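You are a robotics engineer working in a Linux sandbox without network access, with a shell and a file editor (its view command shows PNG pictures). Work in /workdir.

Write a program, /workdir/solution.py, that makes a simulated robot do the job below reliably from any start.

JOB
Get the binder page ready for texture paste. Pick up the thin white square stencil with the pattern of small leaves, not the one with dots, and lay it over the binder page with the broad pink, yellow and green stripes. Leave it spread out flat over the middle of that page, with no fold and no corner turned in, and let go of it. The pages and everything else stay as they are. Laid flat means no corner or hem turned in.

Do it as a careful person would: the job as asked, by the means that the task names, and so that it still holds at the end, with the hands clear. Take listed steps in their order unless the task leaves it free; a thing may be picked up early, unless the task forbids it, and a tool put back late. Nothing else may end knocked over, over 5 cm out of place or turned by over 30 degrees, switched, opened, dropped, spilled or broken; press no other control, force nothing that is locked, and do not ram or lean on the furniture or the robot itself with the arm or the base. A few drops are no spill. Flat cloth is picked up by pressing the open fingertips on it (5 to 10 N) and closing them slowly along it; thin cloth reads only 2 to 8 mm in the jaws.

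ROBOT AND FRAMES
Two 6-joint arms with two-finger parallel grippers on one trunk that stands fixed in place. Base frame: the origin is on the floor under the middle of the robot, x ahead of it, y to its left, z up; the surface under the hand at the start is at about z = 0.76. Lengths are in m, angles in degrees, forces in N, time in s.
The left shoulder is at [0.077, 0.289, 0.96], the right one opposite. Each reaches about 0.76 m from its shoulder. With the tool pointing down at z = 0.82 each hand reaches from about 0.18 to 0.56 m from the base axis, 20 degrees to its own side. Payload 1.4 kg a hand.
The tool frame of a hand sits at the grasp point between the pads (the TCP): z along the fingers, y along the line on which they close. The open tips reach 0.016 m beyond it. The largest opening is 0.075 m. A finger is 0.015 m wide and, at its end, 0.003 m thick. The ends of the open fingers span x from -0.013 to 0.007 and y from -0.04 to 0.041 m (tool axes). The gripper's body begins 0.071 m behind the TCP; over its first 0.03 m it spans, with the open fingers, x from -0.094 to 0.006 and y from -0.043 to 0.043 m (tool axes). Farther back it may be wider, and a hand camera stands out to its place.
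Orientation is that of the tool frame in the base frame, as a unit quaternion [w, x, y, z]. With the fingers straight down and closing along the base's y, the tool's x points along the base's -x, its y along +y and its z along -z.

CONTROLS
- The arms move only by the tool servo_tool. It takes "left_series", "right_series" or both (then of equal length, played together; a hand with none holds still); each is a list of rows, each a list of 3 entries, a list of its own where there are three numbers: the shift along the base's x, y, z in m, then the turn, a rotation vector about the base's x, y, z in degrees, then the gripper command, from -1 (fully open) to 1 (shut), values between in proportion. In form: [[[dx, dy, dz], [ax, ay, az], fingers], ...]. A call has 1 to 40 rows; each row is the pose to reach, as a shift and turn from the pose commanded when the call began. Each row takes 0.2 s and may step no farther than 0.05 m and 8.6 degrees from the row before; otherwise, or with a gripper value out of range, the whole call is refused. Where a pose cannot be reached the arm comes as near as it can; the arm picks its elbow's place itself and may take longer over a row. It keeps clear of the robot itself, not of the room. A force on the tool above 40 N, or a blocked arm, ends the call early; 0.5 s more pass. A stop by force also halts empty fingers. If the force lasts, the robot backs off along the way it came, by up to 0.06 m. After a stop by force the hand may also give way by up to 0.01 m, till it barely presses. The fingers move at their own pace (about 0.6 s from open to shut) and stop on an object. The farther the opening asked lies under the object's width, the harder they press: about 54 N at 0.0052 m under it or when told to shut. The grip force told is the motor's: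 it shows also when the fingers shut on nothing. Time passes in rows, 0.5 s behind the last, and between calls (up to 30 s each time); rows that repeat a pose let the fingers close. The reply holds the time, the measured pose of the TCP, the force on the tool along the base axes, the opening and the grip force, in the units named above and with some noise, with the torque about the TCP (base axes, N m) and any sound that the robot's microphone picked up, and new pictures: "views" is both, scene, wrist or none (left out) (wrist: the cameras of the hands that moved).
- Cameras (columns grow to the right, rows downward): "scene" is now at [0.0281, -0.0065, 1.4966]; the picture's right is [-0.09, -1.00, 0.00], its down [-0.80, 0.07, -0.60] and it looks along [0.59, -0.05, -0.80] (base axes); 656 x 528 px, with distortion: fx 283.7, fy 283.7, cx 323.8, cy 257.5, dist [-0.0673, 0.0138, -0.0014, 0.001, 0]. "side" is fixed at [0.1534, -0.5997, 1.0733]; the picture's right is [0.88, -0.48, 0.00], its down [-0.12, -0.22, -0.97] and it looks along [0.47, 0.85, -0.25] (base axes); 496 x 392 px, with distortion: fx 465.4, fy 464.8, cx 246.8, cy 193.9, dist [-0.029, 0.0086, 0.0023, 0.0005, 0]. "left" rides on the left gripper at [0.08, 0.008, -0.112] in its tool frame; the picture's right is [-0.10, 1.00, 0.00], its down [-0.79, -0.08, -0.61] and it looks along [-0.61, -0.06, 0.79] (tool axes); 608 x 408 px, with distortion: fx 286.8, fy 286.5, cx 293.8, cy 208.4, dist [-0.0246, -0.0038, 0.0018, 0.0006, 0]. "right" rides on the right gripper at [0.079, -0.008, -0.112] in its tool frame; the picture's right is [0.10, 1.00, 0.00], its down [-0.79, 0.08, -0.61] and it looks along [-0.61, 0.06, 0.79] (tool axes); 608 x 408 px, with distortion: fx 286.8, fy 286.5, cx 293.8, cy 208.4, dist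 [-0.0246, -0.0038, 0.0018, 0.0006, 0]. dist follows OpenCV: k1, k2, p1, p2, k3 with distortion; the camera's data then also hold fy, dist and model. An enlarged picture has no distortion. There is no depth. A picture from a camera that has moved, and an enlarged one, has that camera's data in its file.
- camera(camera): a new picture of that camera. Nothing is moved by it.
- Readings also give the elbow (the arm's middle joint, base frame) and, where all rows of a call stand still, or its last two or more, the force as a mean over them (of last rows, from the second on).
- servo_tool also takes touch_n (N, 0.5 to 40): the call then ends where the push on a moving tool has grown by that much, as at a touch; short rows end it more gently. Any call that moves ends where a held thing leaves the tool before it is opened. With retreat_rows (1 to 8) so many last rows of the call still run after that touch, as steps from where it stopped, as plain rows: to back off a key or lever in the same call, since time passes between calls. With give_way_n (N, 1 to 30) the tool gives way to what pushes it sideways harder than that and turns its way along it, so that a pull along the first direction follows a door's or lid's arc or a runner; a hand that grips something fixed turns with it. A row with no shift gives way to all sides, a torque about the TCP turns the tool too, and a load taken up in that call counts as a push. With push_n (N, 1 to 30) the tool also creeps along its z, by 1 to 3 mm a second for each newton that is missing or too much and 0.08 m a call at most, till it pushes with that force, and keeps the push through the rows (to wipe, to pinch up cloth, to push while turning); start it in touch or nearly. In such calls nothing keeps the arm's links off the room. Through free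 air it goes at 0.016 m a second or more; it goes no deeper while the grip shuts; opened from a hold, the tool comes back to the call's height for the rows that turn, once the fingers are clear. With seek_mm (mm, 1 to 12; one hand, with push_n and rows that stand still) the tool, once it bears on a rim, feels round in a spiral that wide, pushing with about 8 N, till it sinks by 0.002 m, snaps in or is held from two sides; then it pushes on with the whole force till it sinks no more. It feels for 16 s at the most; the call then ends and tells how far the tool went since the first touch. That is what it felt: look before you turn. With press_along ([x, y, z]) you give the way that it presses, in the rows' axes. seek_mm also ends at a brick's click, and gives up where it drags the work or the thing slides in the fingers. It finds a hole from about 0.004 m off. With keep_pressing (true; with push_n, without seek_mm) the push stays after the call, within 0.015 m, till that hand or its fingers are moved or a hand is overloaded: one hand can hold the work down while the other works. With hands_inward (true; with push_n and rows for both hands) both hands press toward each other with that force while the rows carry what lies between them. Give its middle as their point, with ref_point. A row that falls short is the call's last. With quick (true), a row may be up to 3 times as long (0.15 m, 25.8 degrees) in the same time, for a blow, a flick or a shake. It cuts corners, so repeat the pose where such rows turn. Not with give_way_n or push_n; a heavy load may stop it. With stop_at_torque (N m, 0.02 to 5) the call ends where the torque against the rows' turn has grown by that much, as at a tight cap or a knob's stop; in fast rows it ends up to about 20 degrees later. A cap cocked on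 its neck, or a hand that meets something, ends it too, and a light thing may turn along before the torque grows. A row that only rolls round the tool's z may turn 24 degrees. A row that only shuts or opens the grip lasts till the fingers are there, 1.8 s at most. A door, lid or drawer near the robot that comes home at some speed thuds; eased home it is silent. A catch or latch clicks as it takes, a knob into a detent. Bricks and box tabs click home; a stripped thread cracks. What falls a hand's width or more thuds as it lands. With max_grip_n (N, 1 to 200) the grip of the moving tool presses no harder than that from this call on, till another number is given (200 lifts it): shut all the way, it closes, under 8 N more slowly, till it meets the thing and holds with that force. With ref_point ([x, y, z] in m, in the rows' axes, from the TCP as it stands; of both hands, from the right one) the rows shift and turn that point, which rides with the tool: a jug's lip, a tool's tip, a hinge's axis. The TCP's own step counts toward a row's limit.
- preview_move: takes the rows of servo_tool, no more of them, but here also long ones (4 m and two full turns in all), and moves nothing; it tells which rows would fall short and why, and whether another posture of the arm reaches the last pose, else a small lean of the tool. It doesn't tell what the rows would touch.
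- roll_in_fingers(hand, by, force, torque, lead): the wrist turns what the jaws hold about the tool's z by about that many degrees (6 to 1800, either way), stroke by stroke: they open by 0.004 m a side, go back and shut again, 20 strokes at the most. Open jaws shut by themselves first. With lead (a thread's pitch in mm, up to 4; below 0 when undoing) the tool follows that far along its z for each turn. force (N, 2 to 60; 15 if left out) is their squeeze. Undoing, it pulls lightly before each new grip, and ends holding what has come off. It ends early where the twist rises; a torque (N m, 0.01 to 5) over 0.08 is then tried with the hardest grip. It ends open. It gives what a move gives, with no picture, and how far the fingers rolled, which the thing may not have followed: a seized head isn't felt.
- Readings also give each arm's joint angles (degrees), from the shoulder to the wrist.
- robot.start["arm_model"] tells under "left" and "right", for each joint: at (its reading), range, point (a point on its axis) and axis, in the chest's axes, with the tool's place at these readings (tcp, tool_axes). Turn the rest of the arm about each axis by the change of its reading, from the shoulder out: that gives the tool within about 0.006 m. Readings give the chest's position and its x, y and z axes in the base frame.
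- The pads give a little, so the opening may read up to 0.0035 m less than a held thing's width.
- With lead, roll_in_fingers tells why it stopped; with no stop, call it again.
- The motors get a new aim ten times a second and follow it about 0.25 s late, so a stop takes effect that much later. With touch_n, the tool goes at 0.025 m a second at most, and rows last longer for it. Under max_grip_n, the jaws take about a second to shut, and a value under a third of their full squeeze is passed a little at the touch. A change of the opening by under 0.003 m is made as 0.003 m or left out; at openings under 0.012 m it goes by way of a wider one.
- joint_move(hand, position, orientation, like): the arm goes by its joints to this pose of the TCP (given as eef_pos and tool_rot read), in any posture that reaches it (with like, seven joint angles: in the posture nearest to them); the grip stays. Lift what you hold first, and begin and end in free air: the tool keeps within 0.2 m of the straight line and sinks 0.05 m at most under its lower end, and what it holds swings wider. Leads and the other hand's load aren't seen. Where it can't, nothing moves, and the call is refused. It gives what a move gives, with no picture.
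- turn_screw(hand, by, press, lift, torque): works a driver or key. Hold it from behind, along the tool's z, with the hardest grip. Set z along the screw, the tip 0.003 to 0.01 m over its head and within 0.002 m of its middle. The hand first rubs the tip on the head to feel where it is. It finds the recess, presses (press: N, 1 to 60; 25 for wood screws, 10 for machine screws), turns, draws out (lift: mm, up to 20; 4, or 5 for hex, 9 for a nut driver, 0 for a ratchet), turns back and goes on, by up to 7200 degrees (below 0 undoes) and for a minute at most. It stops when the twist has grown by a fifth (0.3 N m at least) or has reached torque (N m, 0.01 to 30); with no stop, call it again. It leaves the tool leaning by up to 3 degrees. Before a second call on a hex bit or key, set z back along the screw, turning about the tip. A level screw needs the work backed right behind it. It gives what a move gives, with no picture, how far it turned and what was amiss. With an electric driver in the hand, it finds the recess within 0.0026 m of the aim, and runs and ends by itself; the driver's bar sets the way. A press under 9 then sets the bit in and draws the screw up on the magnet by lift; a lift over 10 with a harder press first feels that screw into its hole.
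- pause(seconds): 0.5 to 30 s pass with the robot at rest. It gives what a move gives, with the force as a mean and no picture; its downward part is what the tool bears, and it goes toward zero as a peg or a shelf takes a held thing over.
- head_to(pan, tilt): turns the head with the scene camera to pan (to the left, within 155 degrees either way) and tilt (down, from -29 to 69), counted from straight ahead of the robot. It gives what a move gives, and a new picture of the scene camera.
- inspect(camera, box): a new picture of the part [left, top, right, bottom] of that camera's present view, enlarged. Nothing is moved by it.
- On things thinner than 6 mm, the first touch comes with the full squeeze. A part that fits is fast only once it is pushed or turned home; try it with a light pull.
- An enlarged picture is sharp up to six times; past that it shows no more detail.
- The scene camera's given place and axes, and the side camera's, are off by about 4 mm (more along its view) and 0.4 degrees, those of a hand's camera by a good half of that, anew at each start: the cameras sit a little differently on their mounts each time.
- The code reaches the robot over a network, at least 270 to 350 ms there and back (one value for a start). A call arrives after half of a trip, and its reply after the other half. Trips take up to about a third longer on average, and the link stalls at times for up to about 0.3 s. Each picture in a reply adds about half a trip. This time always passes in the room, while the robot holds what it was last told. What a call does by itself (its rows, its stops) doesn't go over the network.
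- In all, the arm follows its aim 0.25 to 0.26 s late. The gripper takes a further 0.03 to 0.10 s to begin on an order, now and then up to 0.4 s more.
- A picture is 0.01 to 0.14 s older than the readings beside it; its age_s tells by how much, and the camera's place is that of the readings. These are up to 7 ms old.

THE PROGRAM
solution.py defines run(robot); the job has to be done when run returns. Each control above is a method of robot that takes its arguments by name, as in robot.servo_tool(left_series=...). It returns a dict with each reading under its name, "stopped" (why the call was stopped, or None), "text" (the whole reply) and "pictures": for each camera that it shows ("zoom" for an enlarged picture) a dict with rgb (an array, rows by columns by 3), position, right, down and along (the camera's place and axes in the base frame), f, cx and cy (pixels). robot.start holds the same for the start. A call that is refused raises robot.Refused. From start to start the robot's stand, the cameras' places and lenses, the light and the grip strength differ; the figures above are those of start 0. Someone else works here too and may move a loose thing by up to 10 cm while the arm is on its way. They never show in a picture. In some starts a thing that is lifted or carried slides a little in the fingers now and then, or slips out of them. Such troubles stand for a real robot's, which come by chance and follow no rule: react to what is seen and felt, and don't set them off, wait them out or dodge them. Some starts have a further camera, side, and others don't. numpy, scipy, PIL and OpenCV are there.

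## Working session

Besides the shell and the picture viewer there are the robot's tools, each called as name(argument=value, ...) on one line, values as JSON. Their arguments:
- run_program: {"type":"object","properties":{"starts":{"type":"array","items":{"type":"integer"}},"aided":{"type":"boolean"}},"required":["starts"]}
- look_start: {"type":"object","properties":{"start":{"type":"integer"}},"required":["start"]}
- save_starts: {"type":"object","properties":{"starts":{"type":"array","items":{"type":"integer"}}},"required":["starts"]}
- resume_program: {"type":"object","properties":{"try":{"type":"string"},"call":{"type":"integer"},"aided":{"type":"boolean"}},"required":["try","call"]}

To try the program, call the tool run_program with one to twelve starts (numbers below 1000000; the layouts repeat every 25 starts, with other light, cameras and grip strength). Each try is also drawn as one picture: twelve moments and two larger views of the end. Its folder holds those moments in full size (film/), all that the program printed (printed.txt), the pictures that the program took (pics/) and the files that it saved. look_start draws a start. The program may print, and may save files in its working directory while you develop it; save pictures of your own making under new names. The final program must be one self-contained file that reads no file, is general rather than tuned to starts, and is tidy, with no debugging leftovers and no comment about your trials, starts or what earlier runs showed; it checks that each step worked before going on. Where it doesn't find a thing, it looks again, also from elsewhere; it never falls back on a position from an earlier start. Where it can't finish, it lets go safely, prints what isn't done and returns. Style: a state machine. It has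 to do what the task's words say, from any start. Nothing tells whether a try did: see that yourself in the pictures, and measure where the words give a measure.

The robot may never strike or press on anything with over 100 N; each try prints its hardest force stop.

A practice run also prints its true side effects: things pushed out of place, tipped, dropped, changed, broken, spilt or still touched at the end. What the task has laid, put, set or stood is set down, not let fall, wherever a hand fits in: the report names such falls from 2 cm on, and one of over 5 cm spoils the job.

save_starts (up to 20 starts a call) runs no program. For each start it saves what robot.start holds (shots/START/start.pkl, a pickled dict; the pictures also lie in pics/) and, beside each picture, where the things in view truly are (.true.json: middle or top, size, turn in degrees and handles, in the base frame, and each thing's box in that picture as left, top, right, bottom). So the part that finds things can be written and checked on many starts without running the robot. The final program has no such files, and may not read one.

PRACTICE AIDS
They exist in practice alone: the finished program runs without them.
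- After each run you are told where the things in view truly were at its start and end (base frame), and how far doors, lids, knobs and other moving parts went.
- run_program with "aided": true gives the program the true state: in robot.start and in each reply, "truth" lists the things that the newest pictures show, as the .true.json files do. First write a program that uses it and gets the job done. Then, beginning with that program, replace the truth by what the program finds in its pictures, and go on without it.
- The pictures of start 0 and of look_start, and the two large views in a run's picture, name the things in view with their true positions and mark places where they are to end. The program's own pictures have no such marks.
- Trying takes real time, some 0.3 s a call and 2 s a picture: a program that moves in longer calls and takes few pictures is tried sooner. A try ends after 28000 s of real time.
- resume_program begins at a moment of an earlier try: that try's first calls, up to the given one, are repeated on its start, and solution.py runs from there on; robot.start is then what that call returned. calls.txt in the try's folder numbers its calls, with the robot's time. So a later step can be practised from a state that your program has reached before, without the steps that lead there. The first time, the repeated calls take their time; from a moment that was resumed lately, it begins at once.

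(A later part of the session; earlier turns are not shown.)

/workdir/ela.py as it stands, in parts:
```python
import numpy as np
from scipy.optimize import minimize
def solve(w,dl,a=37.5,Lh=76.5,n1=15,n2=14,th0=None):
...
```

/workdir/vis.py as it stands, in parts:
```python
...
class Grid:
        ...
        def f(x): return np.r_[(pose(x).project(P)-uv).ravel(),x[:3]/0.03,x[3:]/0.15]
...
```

```bash
cd /workdir
cat > percep.py <<'E'
import cv2
import numpy as np
from scipy.optimize import least_squares, minimize
from scipy.spatial.transform import Rotation

TABLE_Z = 0.76
SIDE = 0.153                    # edge of the square stencil
STRIPES_OFF_MIDDLE = 0.008      # the stripes leave a punched margin on one side of the page


# ---------------------------------------------------------------- geometry

def axes(yaw):
    """Forward and left unit vectors on the table for a heading in degrees."""
    c, s = np.cos(np.radians(yaw)), np.sin(np.radians(yaw))
    return np.array([c, s]), np.array([-s, c])


def wrap(angle, period=360.0):
    return (angle + period / 2) % period - period / 2


class View:
    """A picture with its camera."""

    def __init__(self, picture):
        self.rgb = np.asarray(picture["rgb"])
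        self.pos = np.array(picture["position"], float)
        frame = np.array([picture["right"], picture["down"], picture["along"]], float)
        self.rot = Rotation.from_matrix(frame.T).as_matrix()
        self.lens = np.array([[picture["f"], 0, picture["cx"]],
                              [0, picture.get("fy", picture["f"]), picture["cy"]], [0, 0, 1.0]])
        self.dist = np.array(picture.get("dist", np.zeros(5)), float)

    def moved(self, pos, rot):
        view = copy.copy(self)
        view.pos, view.rot = pos, rot
        return view

    def project(self, points):
        local = (np.asarray(points, float) - self.pos) @ self.rot
        depth = np.maximum(local[..., 2], 1e-3)
        x, y = (np.clip(local[..., i] / depth, -1.8, 1.8) for i in (0, 1))
        k1, k2, p1, p2, k3 = self.dist
        r = x * x + y * y
        k = 1 + r * (k1 + r * (k2 + r * k3))
        u = x * k + 2 * p1 * x * y + p2 * (r + 2 * x * x)
        v = y * k + p1 * (r + 2 * y * y) + 2 * p2 * x * y
        return np.stack([self.lens[0, 0] * u + self.lens[0, 2],
                         self.lens[1, 1] * v + self.lens[1, 2]], -1)


class Grid:
    """A raster on the table, seen from above: its heading is up, its left is left."""

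    def __init__(self, middle, half_length, half_width, yaw=0.0, cell=0.001):
        self.middle, self.yaw, self.cell = np.array(middle[:2], float), yaw, cell
        self.h, self.w = 2 * round(half_length / cell) + 1, 2 * round(half_width / cell) + 1
        self.ahead, self.left = axes(yaw)

    def world(self, u, v):
        u, v = np.asarray(u, float)[..., None], np.asarray(v, float)[..., None]
        xy = self.middle - self.cell * ((v - self.h // 2) * self.ahead + (u - self.w // 2) * self.left)
        return np.concatenate([xy, np.full(u.shape, TABLE_Z)], -1)

    def cells(self):
        return self.world(*np.meshgrid(np.arange(self.w), np.arange(self.h)))

    def sample(self, view, image):
        """The image as seen from above, and where the picture covers the raster."""
        uv = view.project(self.cells()).astype(np.float32)
        height, width = image.shape[:2]
        seen = (uv[..., 0] > 1) & (uv[..., 0] < width - 2) & (uv[..., 1] > 1) & (uv[..., 1] < height - 2)
        top = cv2.remap(image, uv[..., 0], uv[..., 1], cv2.INTER_LINEAR, borderMode=cv2.BORDER_REPLICATE)
        return top, seen


# ---------------------------------------------------------------- pictures

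def blur(image, sigma):
    return cv2.GaussianBlur(np.asarray(image, np.float32), (0, 0), sigma)


def grow(mask, size):
    return cv2.dilate(mask.astype(np.uint8), np.ones((size, size), np.uint8)) > 0


def local_mean(image, mask, sigma):
    return blur(image * mask, sigma) / (blur(mask, sigma) + 1e-4)


def from_above(grid, view):
    """Colours on the raster, and where they are not hidden by the dark hands."""
    rgb = view.rgb.astype(np.float32)
    grey = blur(rgb.mean(2), 1.0)
    dark = grow(grey < 0.42 * np.percentile(grey, 80), 7)
    top, seen = grid.sample(view, rgb)
    return top, seen & (grid.sample(view, dark.astype(np.float32))[0] < 0.5)


def fine_contrast(top, seen):
    """Relative brightness at the scale of a few cells."""
    level = np.log(top.mean(2) + 5)
    return (local_mean(level, seen, 0.8) - local_mean(level, seen, 4.0)) * seen


def texture(grid, view):
    """Fine contrast evened out in strength, so that faint and bold patterns weigh alike."""
    top, seen = from_above(grid, view)
    fine = fine_contrast(top, seen)
    return fine / np.sqrt(local_mean(fine * fine, seen, 8.0) + 0.004 ** 2), seen


def white_balanced(top, seen):
    """Colours relative to the white table."""
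    grey = top.mean(2)
    low, high = np.percentile(grey[seen], [55, 95])
    pale = top[seen & (grey >= low) & (grey <= high)]
    return top / np.median(pale, axis=0)


def square_kernel(half, yaw, size):
    a, b = np.meshgrid(np.arange(-size, size + 1.0), np.arange(-size, size + 1.0))
    c, s = np.cos(np.radians(yaw)), np.sin(np.radians(yaw))
    return (np.maximum(abs(a * c - b * s), abs(a * s + b * c)) <= half).astype(np.float32)


def faint_squares(grid, view):
    """Stencil-sized squares of faint white-on-white pattern, best first, as (middle, yaw)."""
    top, seen = from_above(grid, view)
    if seen.sum() < 20000:
        return []
    colour = white_balanced(blur(top, 1.0), seen)
    tint = (colour.max(2) - colour.min(2)) / (colour.max(2) + 1e-3)
    fine = fine_contrast(top, seen)
    pale = seen & ~grow((tint > 0.12) | (colour.mean(2) < 0.7) | (fine < -0.09), 5)
    if pale.sum() < 20000:
        return []
    strength = np.sqrt(local_mean(blur(fine, 0.7) ** 2, pale, 4.0))
    grain = np.percentile(strength[pale], 30) + 1e-4
    patterned = np.clip(strength / grain - 1.3, 0, 1) * pale
    small = cv2.resize(patterned.astype(np.float32), None, fx=0.25, fy=0.25, interpolation=cv2.INTER_AREA)
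    half = SIDE / 2 / grid.cell / 4
    turns = np.arange(-45, 45, 5)
    scores = []
    for yaw in turns:
        inner, outer = (square_kernel(half + d, yaw, int(1.5 * half) + 6) for d in (-0.5, 4.0))
        ring = outer - square_kernel(half + 1, yaw, int(1.5 * half) + 6)
        kernel = inner / inner.sum() - 0.5 * ring / ring.sum()
        scores.append(cv2.filter2D(small, -1, kernel, borderType=cv2.BORDER_CONSTANT))
    best, turn = np.max(scores, 0), np.argmax(scores, 0)
    found = []
    while len(found) < 3 and best.max() > 0.3:
        v, u = np.unravel_index(best.argmax(), best.shape)
        found.append((grid.world(4 * u + 1.5, 4 * v + 1.5)[:2], float(turns[turn[v, u]]), float(best.max())))
        cv2.circle(best, (int(u), int(v)), int(1.6 * half), 0, -1)
    return found


def fit_square(view, middle, yaw):
    """Fit the stencil's bright rim near a rough pose; gives (middle, yaw, clarity of the rim)."""
    grid = Grid(middle, 0.115, 0.115, yaw)
    pattern, seen = texture(grid, view)
    along = np.linspace(-0.95, 0.95, 70)

    def rim(du, dv, turn, half):
        total = []
        for quarter in range(4):
            out, side = axes(90 * quarter - turn)
            line = np.array([grid.w // 2 + du, grid.h // 2 + dv]) + half * (out + along[:, None] * side)
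            inside, outside = (map_coordinates(pattern, (line + d * out).T[::-1], order=1) for d in (-1.6, 1.8))
            total.append(np.mean(inside - outside))
        return np.array(total)

    half = SIDE / 2 / grid.cell
    rough = []
    for turn in np.arange(-8, 8.1, 1.0):
        spin = cv2.getRotationMatrix2D((grid.w // 2, grid.h // 2), -turn, 1.0)
        upright = cv2.warpAffine(pattern, spin, (grid.w, grid.h))
        band = slice(grid.w // 2 - int(half) + 8, grid.w // 2 + int(half) - 8)
        shifts, total = [], 0.0
        for profile in (upright[band].mean(0), upright[:, band].mean(1)):
            at = lambda x: np.interp(x, np.arange(len(profile)), profile)
            c = grid.w // 2 + np.arange(-22, 22.1, 0.5)
            score = at(c - half + 1.6) - at(c - half - 1.8) + at(c + half - 1.6) - at(c + half + 1.8)
            shifts.append(c[score.argmax()])
            total += score.max()
        u, v = cv2.invertAffineTransform(spin) @ [*shifts, 1]
        rough.append((total, u - grid.w // 2, v - grid.h // 2, turn))
    start = np.array([*max(rough)[1:], half])
    simplex = np.vstack([start, start + 0.7 * np.eye(4)])
    du, dv, turn, half = minimize(lambda x: -rim(*x).sum(), start, method="Nelder-Mead",
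                                  options={"initial_simplex": simplex, "xatol": 0.02}).x
    clarity = np.sort(rim(du, dv, turn, half))[1]
    return grid.world(grid.w // 2 + du, grid.h // 2 + dv)[:2], wrap(yaw + turn, 90), clarity, half


def regularity(view, middle, yaw):
    """How much the pattern repeats itself: high for rows of dots, low for scattered leaves."""
    pattern, seen = texture(Grid(middle, 0.065, 0.065, yaw), view)
    pattern = blur(pattern, 1.0)
    reach = 22
    likeness = cv2.matchTemplate(pattern, pattern[reach:-reach, reach:-reach], cv2.TM_CCOEFF_NORMED)
    cv2.circle(likeness, (reach, reach), 6, 0, -1)
    return likeness.max()


def find_page(grid, view):
    """The page with broad green, yellow and pink stripes: (middle, heading from green to pink)."""
    top, seen = from_above(grid, view)
    if seen.sum() < 2000:
        return None
    colour = white_balanced(blur(top, 0.8), seen)
    r, g, b = np.moveaxis(colour / (colour.max(2, keepdims=True) + 1e-3), 2, 0)
    bright = seen & (colour.max(2) > 0.55)
    yellow = bright & (r > 0.97) & (g > 0.55) & (g < 0.88) & (g - b > 0.2)
    green = bright & (g - r > 0.035) & (g - b > -0.02) & (r > 0.6)
    pink = bright & (r > 0.97) & (r - g > 0.05) & (r - b > 0.08) & (g - b < 0.2) & (g > 0.55)
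    size = max(3, int(0.006 / grid.cell) | 1)
    solid = lambda m: cv2.morphologyEx(m.astype(np.uint8), cv2.MORPH_OPEN, np.ones((size, size), np.uint8))
    count, labels, stats, _ = cv2.connectedComponentsWithStats(solid(yellow))
    cells = grid.cells()[..., :2]
    best = None
    for label in 1 + np.flatnonzero(stats[1:, cv2.CC_STAT_AREA] * grid.cell ** 2 > 0.003):
        band = cells[labels == label]
        long_axis = np.linalg.eigh(np.cov(band.T))[1][:, 1]
        for sign in (90, -90):
            yaw = np.degrees(np.arctan2(long_axis[1], long_axis[0])) + sign
            ahead, left = axes(yaw)
            x, y = (cells - band.mean(0)) @ ahead, (cells - band.mean(0)) @ left
            strip = abs(y) < 0.045
            near, far = strip & (x < -0.035) & (x > -0.065), strip & (x > 0.035) & (x < 0.105)
            score = min(green[near].mean(), pink[far].mean()) if near.any() and far.any() else 0
            if score > 0.6 and (best is None or score > best[0]):
                best = score, label, yaw
    if best is None:
        return None
    _, label, yaw = best
    stripes = cv2.morphologyEx((yellow | green | pink).astype(np.uint8), cv2.MORPH_CLOSE, np.ones((3, 3), np.uint8))
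    _, parts = cv2.connectedComponents(solid(stripes))
    card = cells[parts == np.bincount(parts[labels == label]).argmax()]
    box = cv2.boxPoints(cv2.minAreaRect((1000 * card).astype(np.float32))) / 1000
    edge = box[1] - box[0]
    yaw = wrap(yaw + wrap(np.degrees(np.arctan2(edge[1], edge[0])) - yaw, 90))
    ahead, left = axes(yaw)
    return box.mean(0) - STRIPES_OFF_MIDDLE * left, yaw, np.ptp(box @ ahead), np.ptp(box @ left)
E
sed -i 's/^import cv2$/import copy\n\nimport cv2/; s/^from scipy.optimize/from scipy.ndimage import map_coordinates\nfrom scipy.optimize/' percep.py
cat > t2.py <<'E'
from percep import *
import pickle,time,glob,json
np.set_printoptions(precision=4,suppress=True)
def load(f):
    p=json.load(open(f+'.json')); p['rgb']=cv2.imread(f+'.png')[...,::-1].copy(); return View(p)
if __name__=='__main__':
  for d in ['008_start0','008_start1','008_start2','009_start18','009_start20','009_start24']:
    log=pickle.load(open(f'runs/{d}/log.pkl','rb')); T={t['name']:t for t in log[0][1]['truth']}
    sc=View(log[3][1]['pictures']['scene']); z1=View(log[4][1]['pictures']['zoom']); z2=View(log[5][1]['pictures']['zoom'])
    c=np.array(T['leaf stencil']['centre'][:2]); pg=np.array(T['spot of the striped binder page']['top'][:2])
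    t=time.time(); f=faint_squares(Grid([0.55,-0.1],0.38,0.45),z1)
    m,y,cl,h=fit_square(z2,*f[0][:2])
    print(d,[(a.round(3).tolist(),b,round(s,2)) for a,b,s in f],m-c,'%.1f cl %.2f half %.1f reg %.2f'%(y,cl,h,regularity(z2,m,y)),'%.1fs'%(time.time()-t))
    for v,G in ((sc,Grid([0.55,0],0.4,0.6,cell=0.002)),(z1,Grid(pg,0.2,0.2))):
        p=find_page(G,v); print('     page',p and (p[0]-pg,np.round(p[1:],3)))
  z=load('runs/003_start0/pics/006_zoom'); f=faint_squares(Grid([0.85,0.0],0.2,0.3),z); print(f)
  for a,b,s in f: m,y,cl,h=fit_square(z,a,b); print(m,y,cl,h,regularity(z,m,y))
E
python3 t2.py
```

```text
008_start0 [([0.381, -0.156], 0.0, 0.96), ([0.653, -0.116], 0.0, 0.58), ([0.84, 0.185], 0.0, 0.57)] [ 0.0024 -0.0058] 2.7 cl 1.68 half 77.3 reg 0.12 0.4s
     page (array([ 0.0039, -0.0068]), array([1.637, 0.206, 0.131]))
     page (array([ 0.0024, -0.008 ]), array([1.848, 0.202, 0.125]))
008_start1 [([0.369, -0.256], 0.0, 0.86), ([0.848, -0.032], 10.0, 0.66), ([0.637, -0.212], 0.0, 0.61)] [-0.0121 -0.0019] 2.0 cl 2.09 half 76.8 reg 0.12 0.3s
     page (array([-0.01 , -0.007]), array([0.   , 0.204, 0.13 ]))
     page (array([-0.0115, -0.0081]), array([1.193, 0.199, 0.125]))
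008_start2 [([0.373, -0.212], 0.0, 0.91), ([0.844, 0.02], 5.0, 0.62), ([0.645, -0.164], 0.0, 0.6)] [-0.0041 -0.0049] 2.5 cl 1.85 half 77.1 reg 0.12 0.3s
     page (array([-0.0029, -0.0077]), array([1.975, 0.204, 0.129]))
     page (array([-0.004 , -0.0088]), array([1.637, 0.2  , 0.125]))
009_start18 [([0.373, -0.204], 0.0, 0.75), ([0.653, -0.176], 0.0, 0.57), ([0.84, 0.032], 5.0, 0.55)] [0.0027 0.0018] 2.8 cl 1.54 half 77.1 reg 0.11 0.3s
     page (array([ 0.003, -0.   ]), array([0.   , 0.206, 0.128]))
     page (array([ 0.0028, -0.    ]), array([1.941, 0.2  , 0.125]))
009_start20 [([0.377, -0.204], 0.0, 0.65), ([0.844, 0.12], 0.0, 0.64), ([0.28, -0.279], -15.0, 0.61)] [ 0.0013 -0.0037] 2.4 cl 0.91 half 76.0 reg 0.10 0.3s
     page (array([ 0.003, -0.007]), array([0.   , 0.202, 0.126]))
     page (array([ 0.0027, -0.0076]), array([1.219, 0.199, 0.124]))
009_start24 [([0.373, -0.204], 0.0, 0.89), ([0.844, 0.016], -30.0, 0.62), ([0.641, -0.184], 0.0, 0.6)] [-0.0056  0.0008] 2.2 cl 2.04 half 76.4 reg 0.10 0.4s
     page (array([-0.004, -0.004]), array([0.   , 0.204, 0.128]))
     page (array([-0.0051, -0.005 ]), array([1.273, 0.2  , 0.125]))
[(array([0.8885, 0.0705]), 0.0, 0.8507376909255981), (array([0.8445, 0.1825]), 35.0, 0.40401896834373474), (array([ 0.9485, -0.0335]), 35.0, 0.33370324969291687)]
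[0.8883 0.075 ] -2.7805512764360927 2.138947 77.3416945676409 0.9206976
[0.8508 0.1734] 28.185905373488538 0.25830552 76.78331220491891 0.40754533
[ 0.9383 -0.0277] 27.918626063246776 0.12517065 75.0452748463608 0.3863306
```

```bash
cd /workdir && ls && cat percep.py
```

```text
devlib.py
devlib2.py
e1.py
e2.py
e3.py
e4.py
e5.py
e6.py
ela.py
exp.py
kin.py
lg.py
mk.sh
mont.py
pans.txt
percep.py
pics
runs
shots
solution.py
start0
summ.py
t1.py
t2.py
v
vis.py
import copy

import cv2
import numpy as np
from scipy.ndimage import map_coordinates
from scipy.optimize import least_squares, minimize
from scipy.spatial.transform import Rotation

TABLE_Z = 0.76
SIDE = 0.153                    # edge of the square stencil
STRIPES_OFF_MIDDLE = 0.008      # the stripes leave a punched margin on one side of the page


# ---------------------------------------------------------------- geometry

def axes(yaw):
    """Forward and left unit vectors on the table for a heading in degrees."""
    c, s = np.cos(np.radians(yaw)), np.sin(np.radians(yaw))
    return np.array([c, s]), np.array([-s, c])


def wrap(angle, period=360.0):
    return (angle + period / 2) % period - period / 2


class View:
    """A picture with its camera."""

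    def __init__(self, picture):
        self.rgb = np.asarray(picture["rgb"])
        self.pos = np.array(picture["position"], float)
        frame = np.array([picture["right"], picture["down"], picture["along"]], float)
        self.rot = Rotation.from_matrix(frame.T).as_matrix()
        self.lens = np.array([[picture["f"], 0, picture["cx"]],
                              [0, picture.get("fy", picture["f"]), picture["cy"]], [0, 0, 1.0]])
        self.dist = np.array(picture.get("dist", np.zeros(5)), float)

    def moved(self, pos, rot):
        view = copy.copy(self)
        view.pos, view.rot = pos, rot
        return view

    def project(self, points):
        local = (np.asarray(points, float) - self.pos) @ self.rot
        depth = np.maximum(local[..., 2], 1e-3)
        x, y = (np.clip(local[..., i] / depth, -1.8, 1.8) for i in (0, 1))
        k1, k2, p1, p2, k3 = self.dist
        r = x * x + y * y
        u = x * k + 2 * p1 * x * y + p2 * (r + 2 * x * x)
        v = y * k + p1 * (r + 2 * y * y) + 2 * p2 * x * y
        return np.stack([self.lens[0, 0] * u + self.lens[0, 2],
                         self.lens[1, 1] * v + self.lens[1, 2]], -1)


class Grid:
    """A raster on the table, seen from above: its heading is up, its left is left."""

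    def __init__(self, middle, half_length, half_width, yaw=0.0, cell=0.001):
        self.middle, self.yaw, self.cell = np.array(middle[:2], float), yaw, cell
        self.h, self.w = 2 * round(half_length / cell) + 1, 2 * round(half_width / cell) + 1
        self.ahead, self.left = axes(yaw)

    def world(self, u, v):
        u, v = np.asarray(u, float)[..., None], np.asarray(v, float)[..., None]
        xy = self.middle - self.cell * ((v - self.h // 2) * self.ahead + (u - self.w // 2) * self.left)
        return np.concatenate([xy, np.full(u.shape, TABLE_Z)], -1)

    def cells(self):
        return self.world(*np.meshgrid(np.arange(self.w), np.arange(self.h)))

    def sample(self, view, image):
        """The image as seen from above, and where the picture covers the raster."""
        uv = view.project(self.cells()).astype(np.float32)
        height, width = image.shape[:2]
        seen = (uv[..., 0] > 1) & (uv[..., 0] < width - 2) & (uv[..., 1] > 1) & (uv[..., 1] < height - 2)
        top = cv2.remap(image, uv[..., 0], uv[..., 1], cv2.INTER_LINEAR, borderMode=cv2.BORDER_REPLICATE)
        return top, seen


# ---------------------------------------------------------------- pictures

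def blur(image, sigma):
    return cv2.GaussianBlur(np.asarray(image, np.float32), (0, 0), sigma)


def grow(mask, size):
    return cv2.dilate(mask.astype(np.uint8), np.ones((size, size), np.uint8)) > 0


def local_mean(image, mask, sigma):
    return blur(image * mask, sigma) / (blur(mask, sigma) + 1e-4)


def from_above(grid, view):
    """Colours on the raster, and where they are not hidden by the dark hands."""
    rgb = view.rgb.astype(np.float32)
    grey = blur(rgb.mean(2), 1.0)
    dark = grow(grey < 0.42 * np.percentile(grey, 80), 7)
    top, seen = grid.sample(view, rgb)
    return top, seen & (grid.sample(view, dark.astype(np.float32))[0] < 0.5)


def fine_contrast(top, seen):
    """Relative brightness at the scale of a few cells."""
    level = np.log(top.mean(2) + 5)
    return (local_mean(level, seen, 0.8) - local_mean(level, seen, 4.0)) * seen


def texture(grid, view):
    """Fine contrast evened out in strength, so that faint and bold patterns weigh alike."""
    top, seen = from_above(grid, view)
    fine = fine_contrast(top, seen)
    return fine / np.sqrt(local_mean(fine * fine, seen, 8.0) + 0.004 ** 2), seen


def white_balanced(top, seen):
    """Colours relative to the white table."""
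    grey = top.mean(2)
    low, high = np.percentile(grey[seen], [55, 95])
    pale = top[seen & (grey >= low) & (grey <= high)]
    return top / np.median(pale, axis=0)


def square_kernel(half, yaw, size):
    a, b = np.meshgrid(np.arange(-size, size + 1.0), np.arange(-size, size + 1.0))
    c, s = np.cos(np.radians(yaw)), np.sin(np.radians(yaw))
    return (np.maximum(abs(a * c - b * s), abs(a * s + b * c)) <= half).astype(np.float32)


def faint_squares(grid, view):
    """Stencil-sized squares of faint white-on-white pattern, best first, as (middle, yaw)."""
    top, seen = from_above(grid, view)
    if seen.sum() < 20000:
        return []
    colour = white_balanced(blur(top, 1.0), seen)
    tint = (colour.max(2) - colour.min(2)) / (colour.max(2) + 1e-3)
    fine = fine_contrast(top, seen)
    pale = seen & ~grow((tint > 0.12) | (colour.mean(2) < 0.7) | (fine < -0.09), 5)
    if pale.sum() < 20000:
        return []
    strength = np.sqrt(local_mean(blur(fine, 0.7) ** 2, pale, 4.0))
    grain = np.percentile(strength[pale], 30) + 1e-4
    patterned = np.clip(strength / grain - 1.3, 0, 1) * pale
    small = cv2.resize(patterned.astype(np.float32), None, fx=0.25, fy=0.25, interpolation=cv2.INTER_AREA)
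    half = SIDE / 2 / grid.cell / 4
    turns = np.arange(-45, 45, 5)
    scores = []
    for yaw in turns:
        inner, outer = (square_kernel(half + d, yaw, int(1.5 * half) + 6) for d in (-0.5, 4.0))
        ring = outer - square_kernel(half + 1, yaw, int(1.5 * half) + 6)
        kernel = inner / inner.sum() - 0.5 * ring / ring.sum()
        scores.append(cv2.filter2D(small, -1, kernel, borderType=cv2.BORDER_CONSTANT))
    best, turn = np.max(scores, 0), np.argmax(scores, 0)
    found = []
    while len(found) < 3 and best.max() > 0.3:
        v, u = np.unravel_index(best.argmax(), best.shape)
        found.append((grid.world(4 * u + 1.5, 4 * v + 1.5)[:2], float(turns[turn[v, u]]), float(best.max())))
        cv2.circle(best, (int(u), int(v)), int(1.6 * half), 0, -1)
    return found


def fit_square(view, middle, yaw):
    """Fit the stencil's bright rim near a rough pose; gives (middle, yaw, clarity of the rim)."""
    grid = Grid(middle, 0.115, 0.115, yaw)
    pattern, seen = texture(grid, view)
    along = np.linspace(-0.95, 0.95, 70)

    def rim(du, dv, turn, half):
        total = []
        for quarter in range(4):
            out, side = axes(90 * quarter - turn)
            line = np.array([grid.w // 2 + du, grid.h // 2 + dv]) + half * (out + along[:, None] * side)
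            inside, outside = (map_coordinates(pattern, (line + d * out).T[::-1], order=1) for d in (-1.6, 1.8))
            total.append(np.mean(inside - outside))
        return np.array(total)

    half = SIDE / 2 / grid.cell
    rough = []
    for turn in np.arange(-8, 8.1, 1.0):
        spin = cv2.getRotationMatrix2D((grid.w // 2, grid.h // 2), -turn, 1.0)
        upright = cv2.warpAffine(pattern, spin, (grid.w, grid.h))
        band = slice(grid.w // 2 - int(half) + 8, grid.w // 2 + int(half) - 8)
        shifts, total = [], 0.0
        for profile in (upright[band].mean(0), upright[:, band].mean(1)):
            at = lambda x: np.interp(x, np.arange(len(profile)), profile)
            c = grid.w // 2 + np.arange(-22, 22.1, 0.5)
            score = at(c - half + 1.6) - at(c - half - 1.8) + at(c + half - 1.6) - at(c + half + 1.8)
            shifts.append(c[score.argmax()])
            total += score.max()
        u, v = cv2.invertAffineTransform(spin) @ [*shifts, 1]
        rough.append((total, u - grid.w // 2, v - grid.h // 2, turn))
    start = np.array([*max(rough)[1:], half])
    simplex = np.vstack([start, start + 0.7 * np.eye(4)])
    du, dv, turn, half = minimize(lambda x: -rim(*x).sum(), start, method="Nelder-Mead",
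                                  options={"initial_simplex": simplex, "xatol": 0.02}).x
    clarity = np.sort(rim(du, dv, turn, half))[1]
    return grid.world(grid.w // 2 + du, grid.h // 2 + dv)[:2], wrap(yaw + turn, 90), clarity, half


def regularity(view, middle, yaw):
    """How much the pattern repeats itself: high for rows of dots, low for scattered leaves."""
    pattern, seen = texture(Grid(middle, 0.065, 0.065, yaw), view)
    pattern = blur(pattern, 1.0)
    reach = 22
    likeness = cv2.matchTemplate(pattern, pattern[reach:-reach, reach:-reach], cv2.TM_CCOEFF_NORMED)
    cv2.circle(likeness, (reach, reach), 6, 0, -1)
    return likeness.max()


def find_page(grid, view):
    """The page with broad green, yellow and pink stripes: (middle, heading from green to pink)."""
    top, seen = from_above(grid, view)
    if seen.sum() < 2000:
        return None
    colour = white_balanced(blur(top, 0.8), seen)
    r, g, b = np.moveaxis(colour / (colour.max(2, keepdims=True) + 1e-3), 2, 0)
    bright = seen & (colour.max(2) > 0.55)
    yellow = bright & (r > 0.97) & (g > 0.55) & (g < 0.88) & (g - b > 0.2)
    green = bright & (g - r > 0.035) & (g - b > -0.02) & (r > 0.6)
    pink = bright & (r > 0.97) & (r - g > 0.05) & (r - b > 0.08) & (g - b < 0.2) & (g > 0.55)
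    size = max(3, int(0.006 / grid.cell) | 1)
    solid = lambda m: cv2.morphologyEx(m.astype(np.uint8), cv2.MORPH_OPEN, np.ones((size, size), np.uint8))
    count, labels, stats, _ = cv2.connectedComponentsWithStats(solid(yellow))
    cells = grid.cells()[..., :2]
    best = None
    for label in 1 + np.flatnonzero(stats[1:, cv2.CC_STAT_AREA] * grid.cell ** 2 > 0.003):
        band = cells[labels == label]
        long_axis = np.linalg.eigh(np.cov(band.T))[1][:, 1]
        for sign in (90, -90):
            yaw = np.degrees(np.arctan2(long_axis[1], long_axis[0])) + sign
            ahead, left = axes(yaw)
            x, y = (cells - band.mean(0)) @ ahead, (cells - band.mean(0)) @ left
            strip = abs(y) < 0.045
            near, far = strip & (x < -0.035) & (x > -0.065), strip & (x > 0.035) & (x < 0.105)
            score = min(green[near].mean(), pink[far].mean()) if near.any() and far.any() else 0
            if score > 0.6 and (best is None or score > best[0]):
                best = score, label, yaw
    if best is None:
        return None
    _, label, yaw = best
    stripes = cv2.morphologyEx((yellow | green | pink).astype(np.uint8), cv2.MORPH_CLOSE, np.ones((3, 3), np.uint8))
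    _, parts = cv2.connectedComponents(solid(stripes))
    card = cells[parts == np.bincount(parts[labels == label]).argmax()]
    box = cv2.boxPoints(cv2.minAreaRect((1000 * card).astype(np.float32))) / 1000
    edge = box[1] - box[0]
    yaw = wrap(yaw + wrap(np.degrees(np.arctan2(edge[1], edge[0])) - yaw, 90))
    ahead, left = axes(yaw)
    return box.mean(0) - STRIPES_OFF_MIDDLE * left, yaw, np.ptp(box @ ahead), np.ptp(box @ left)
```

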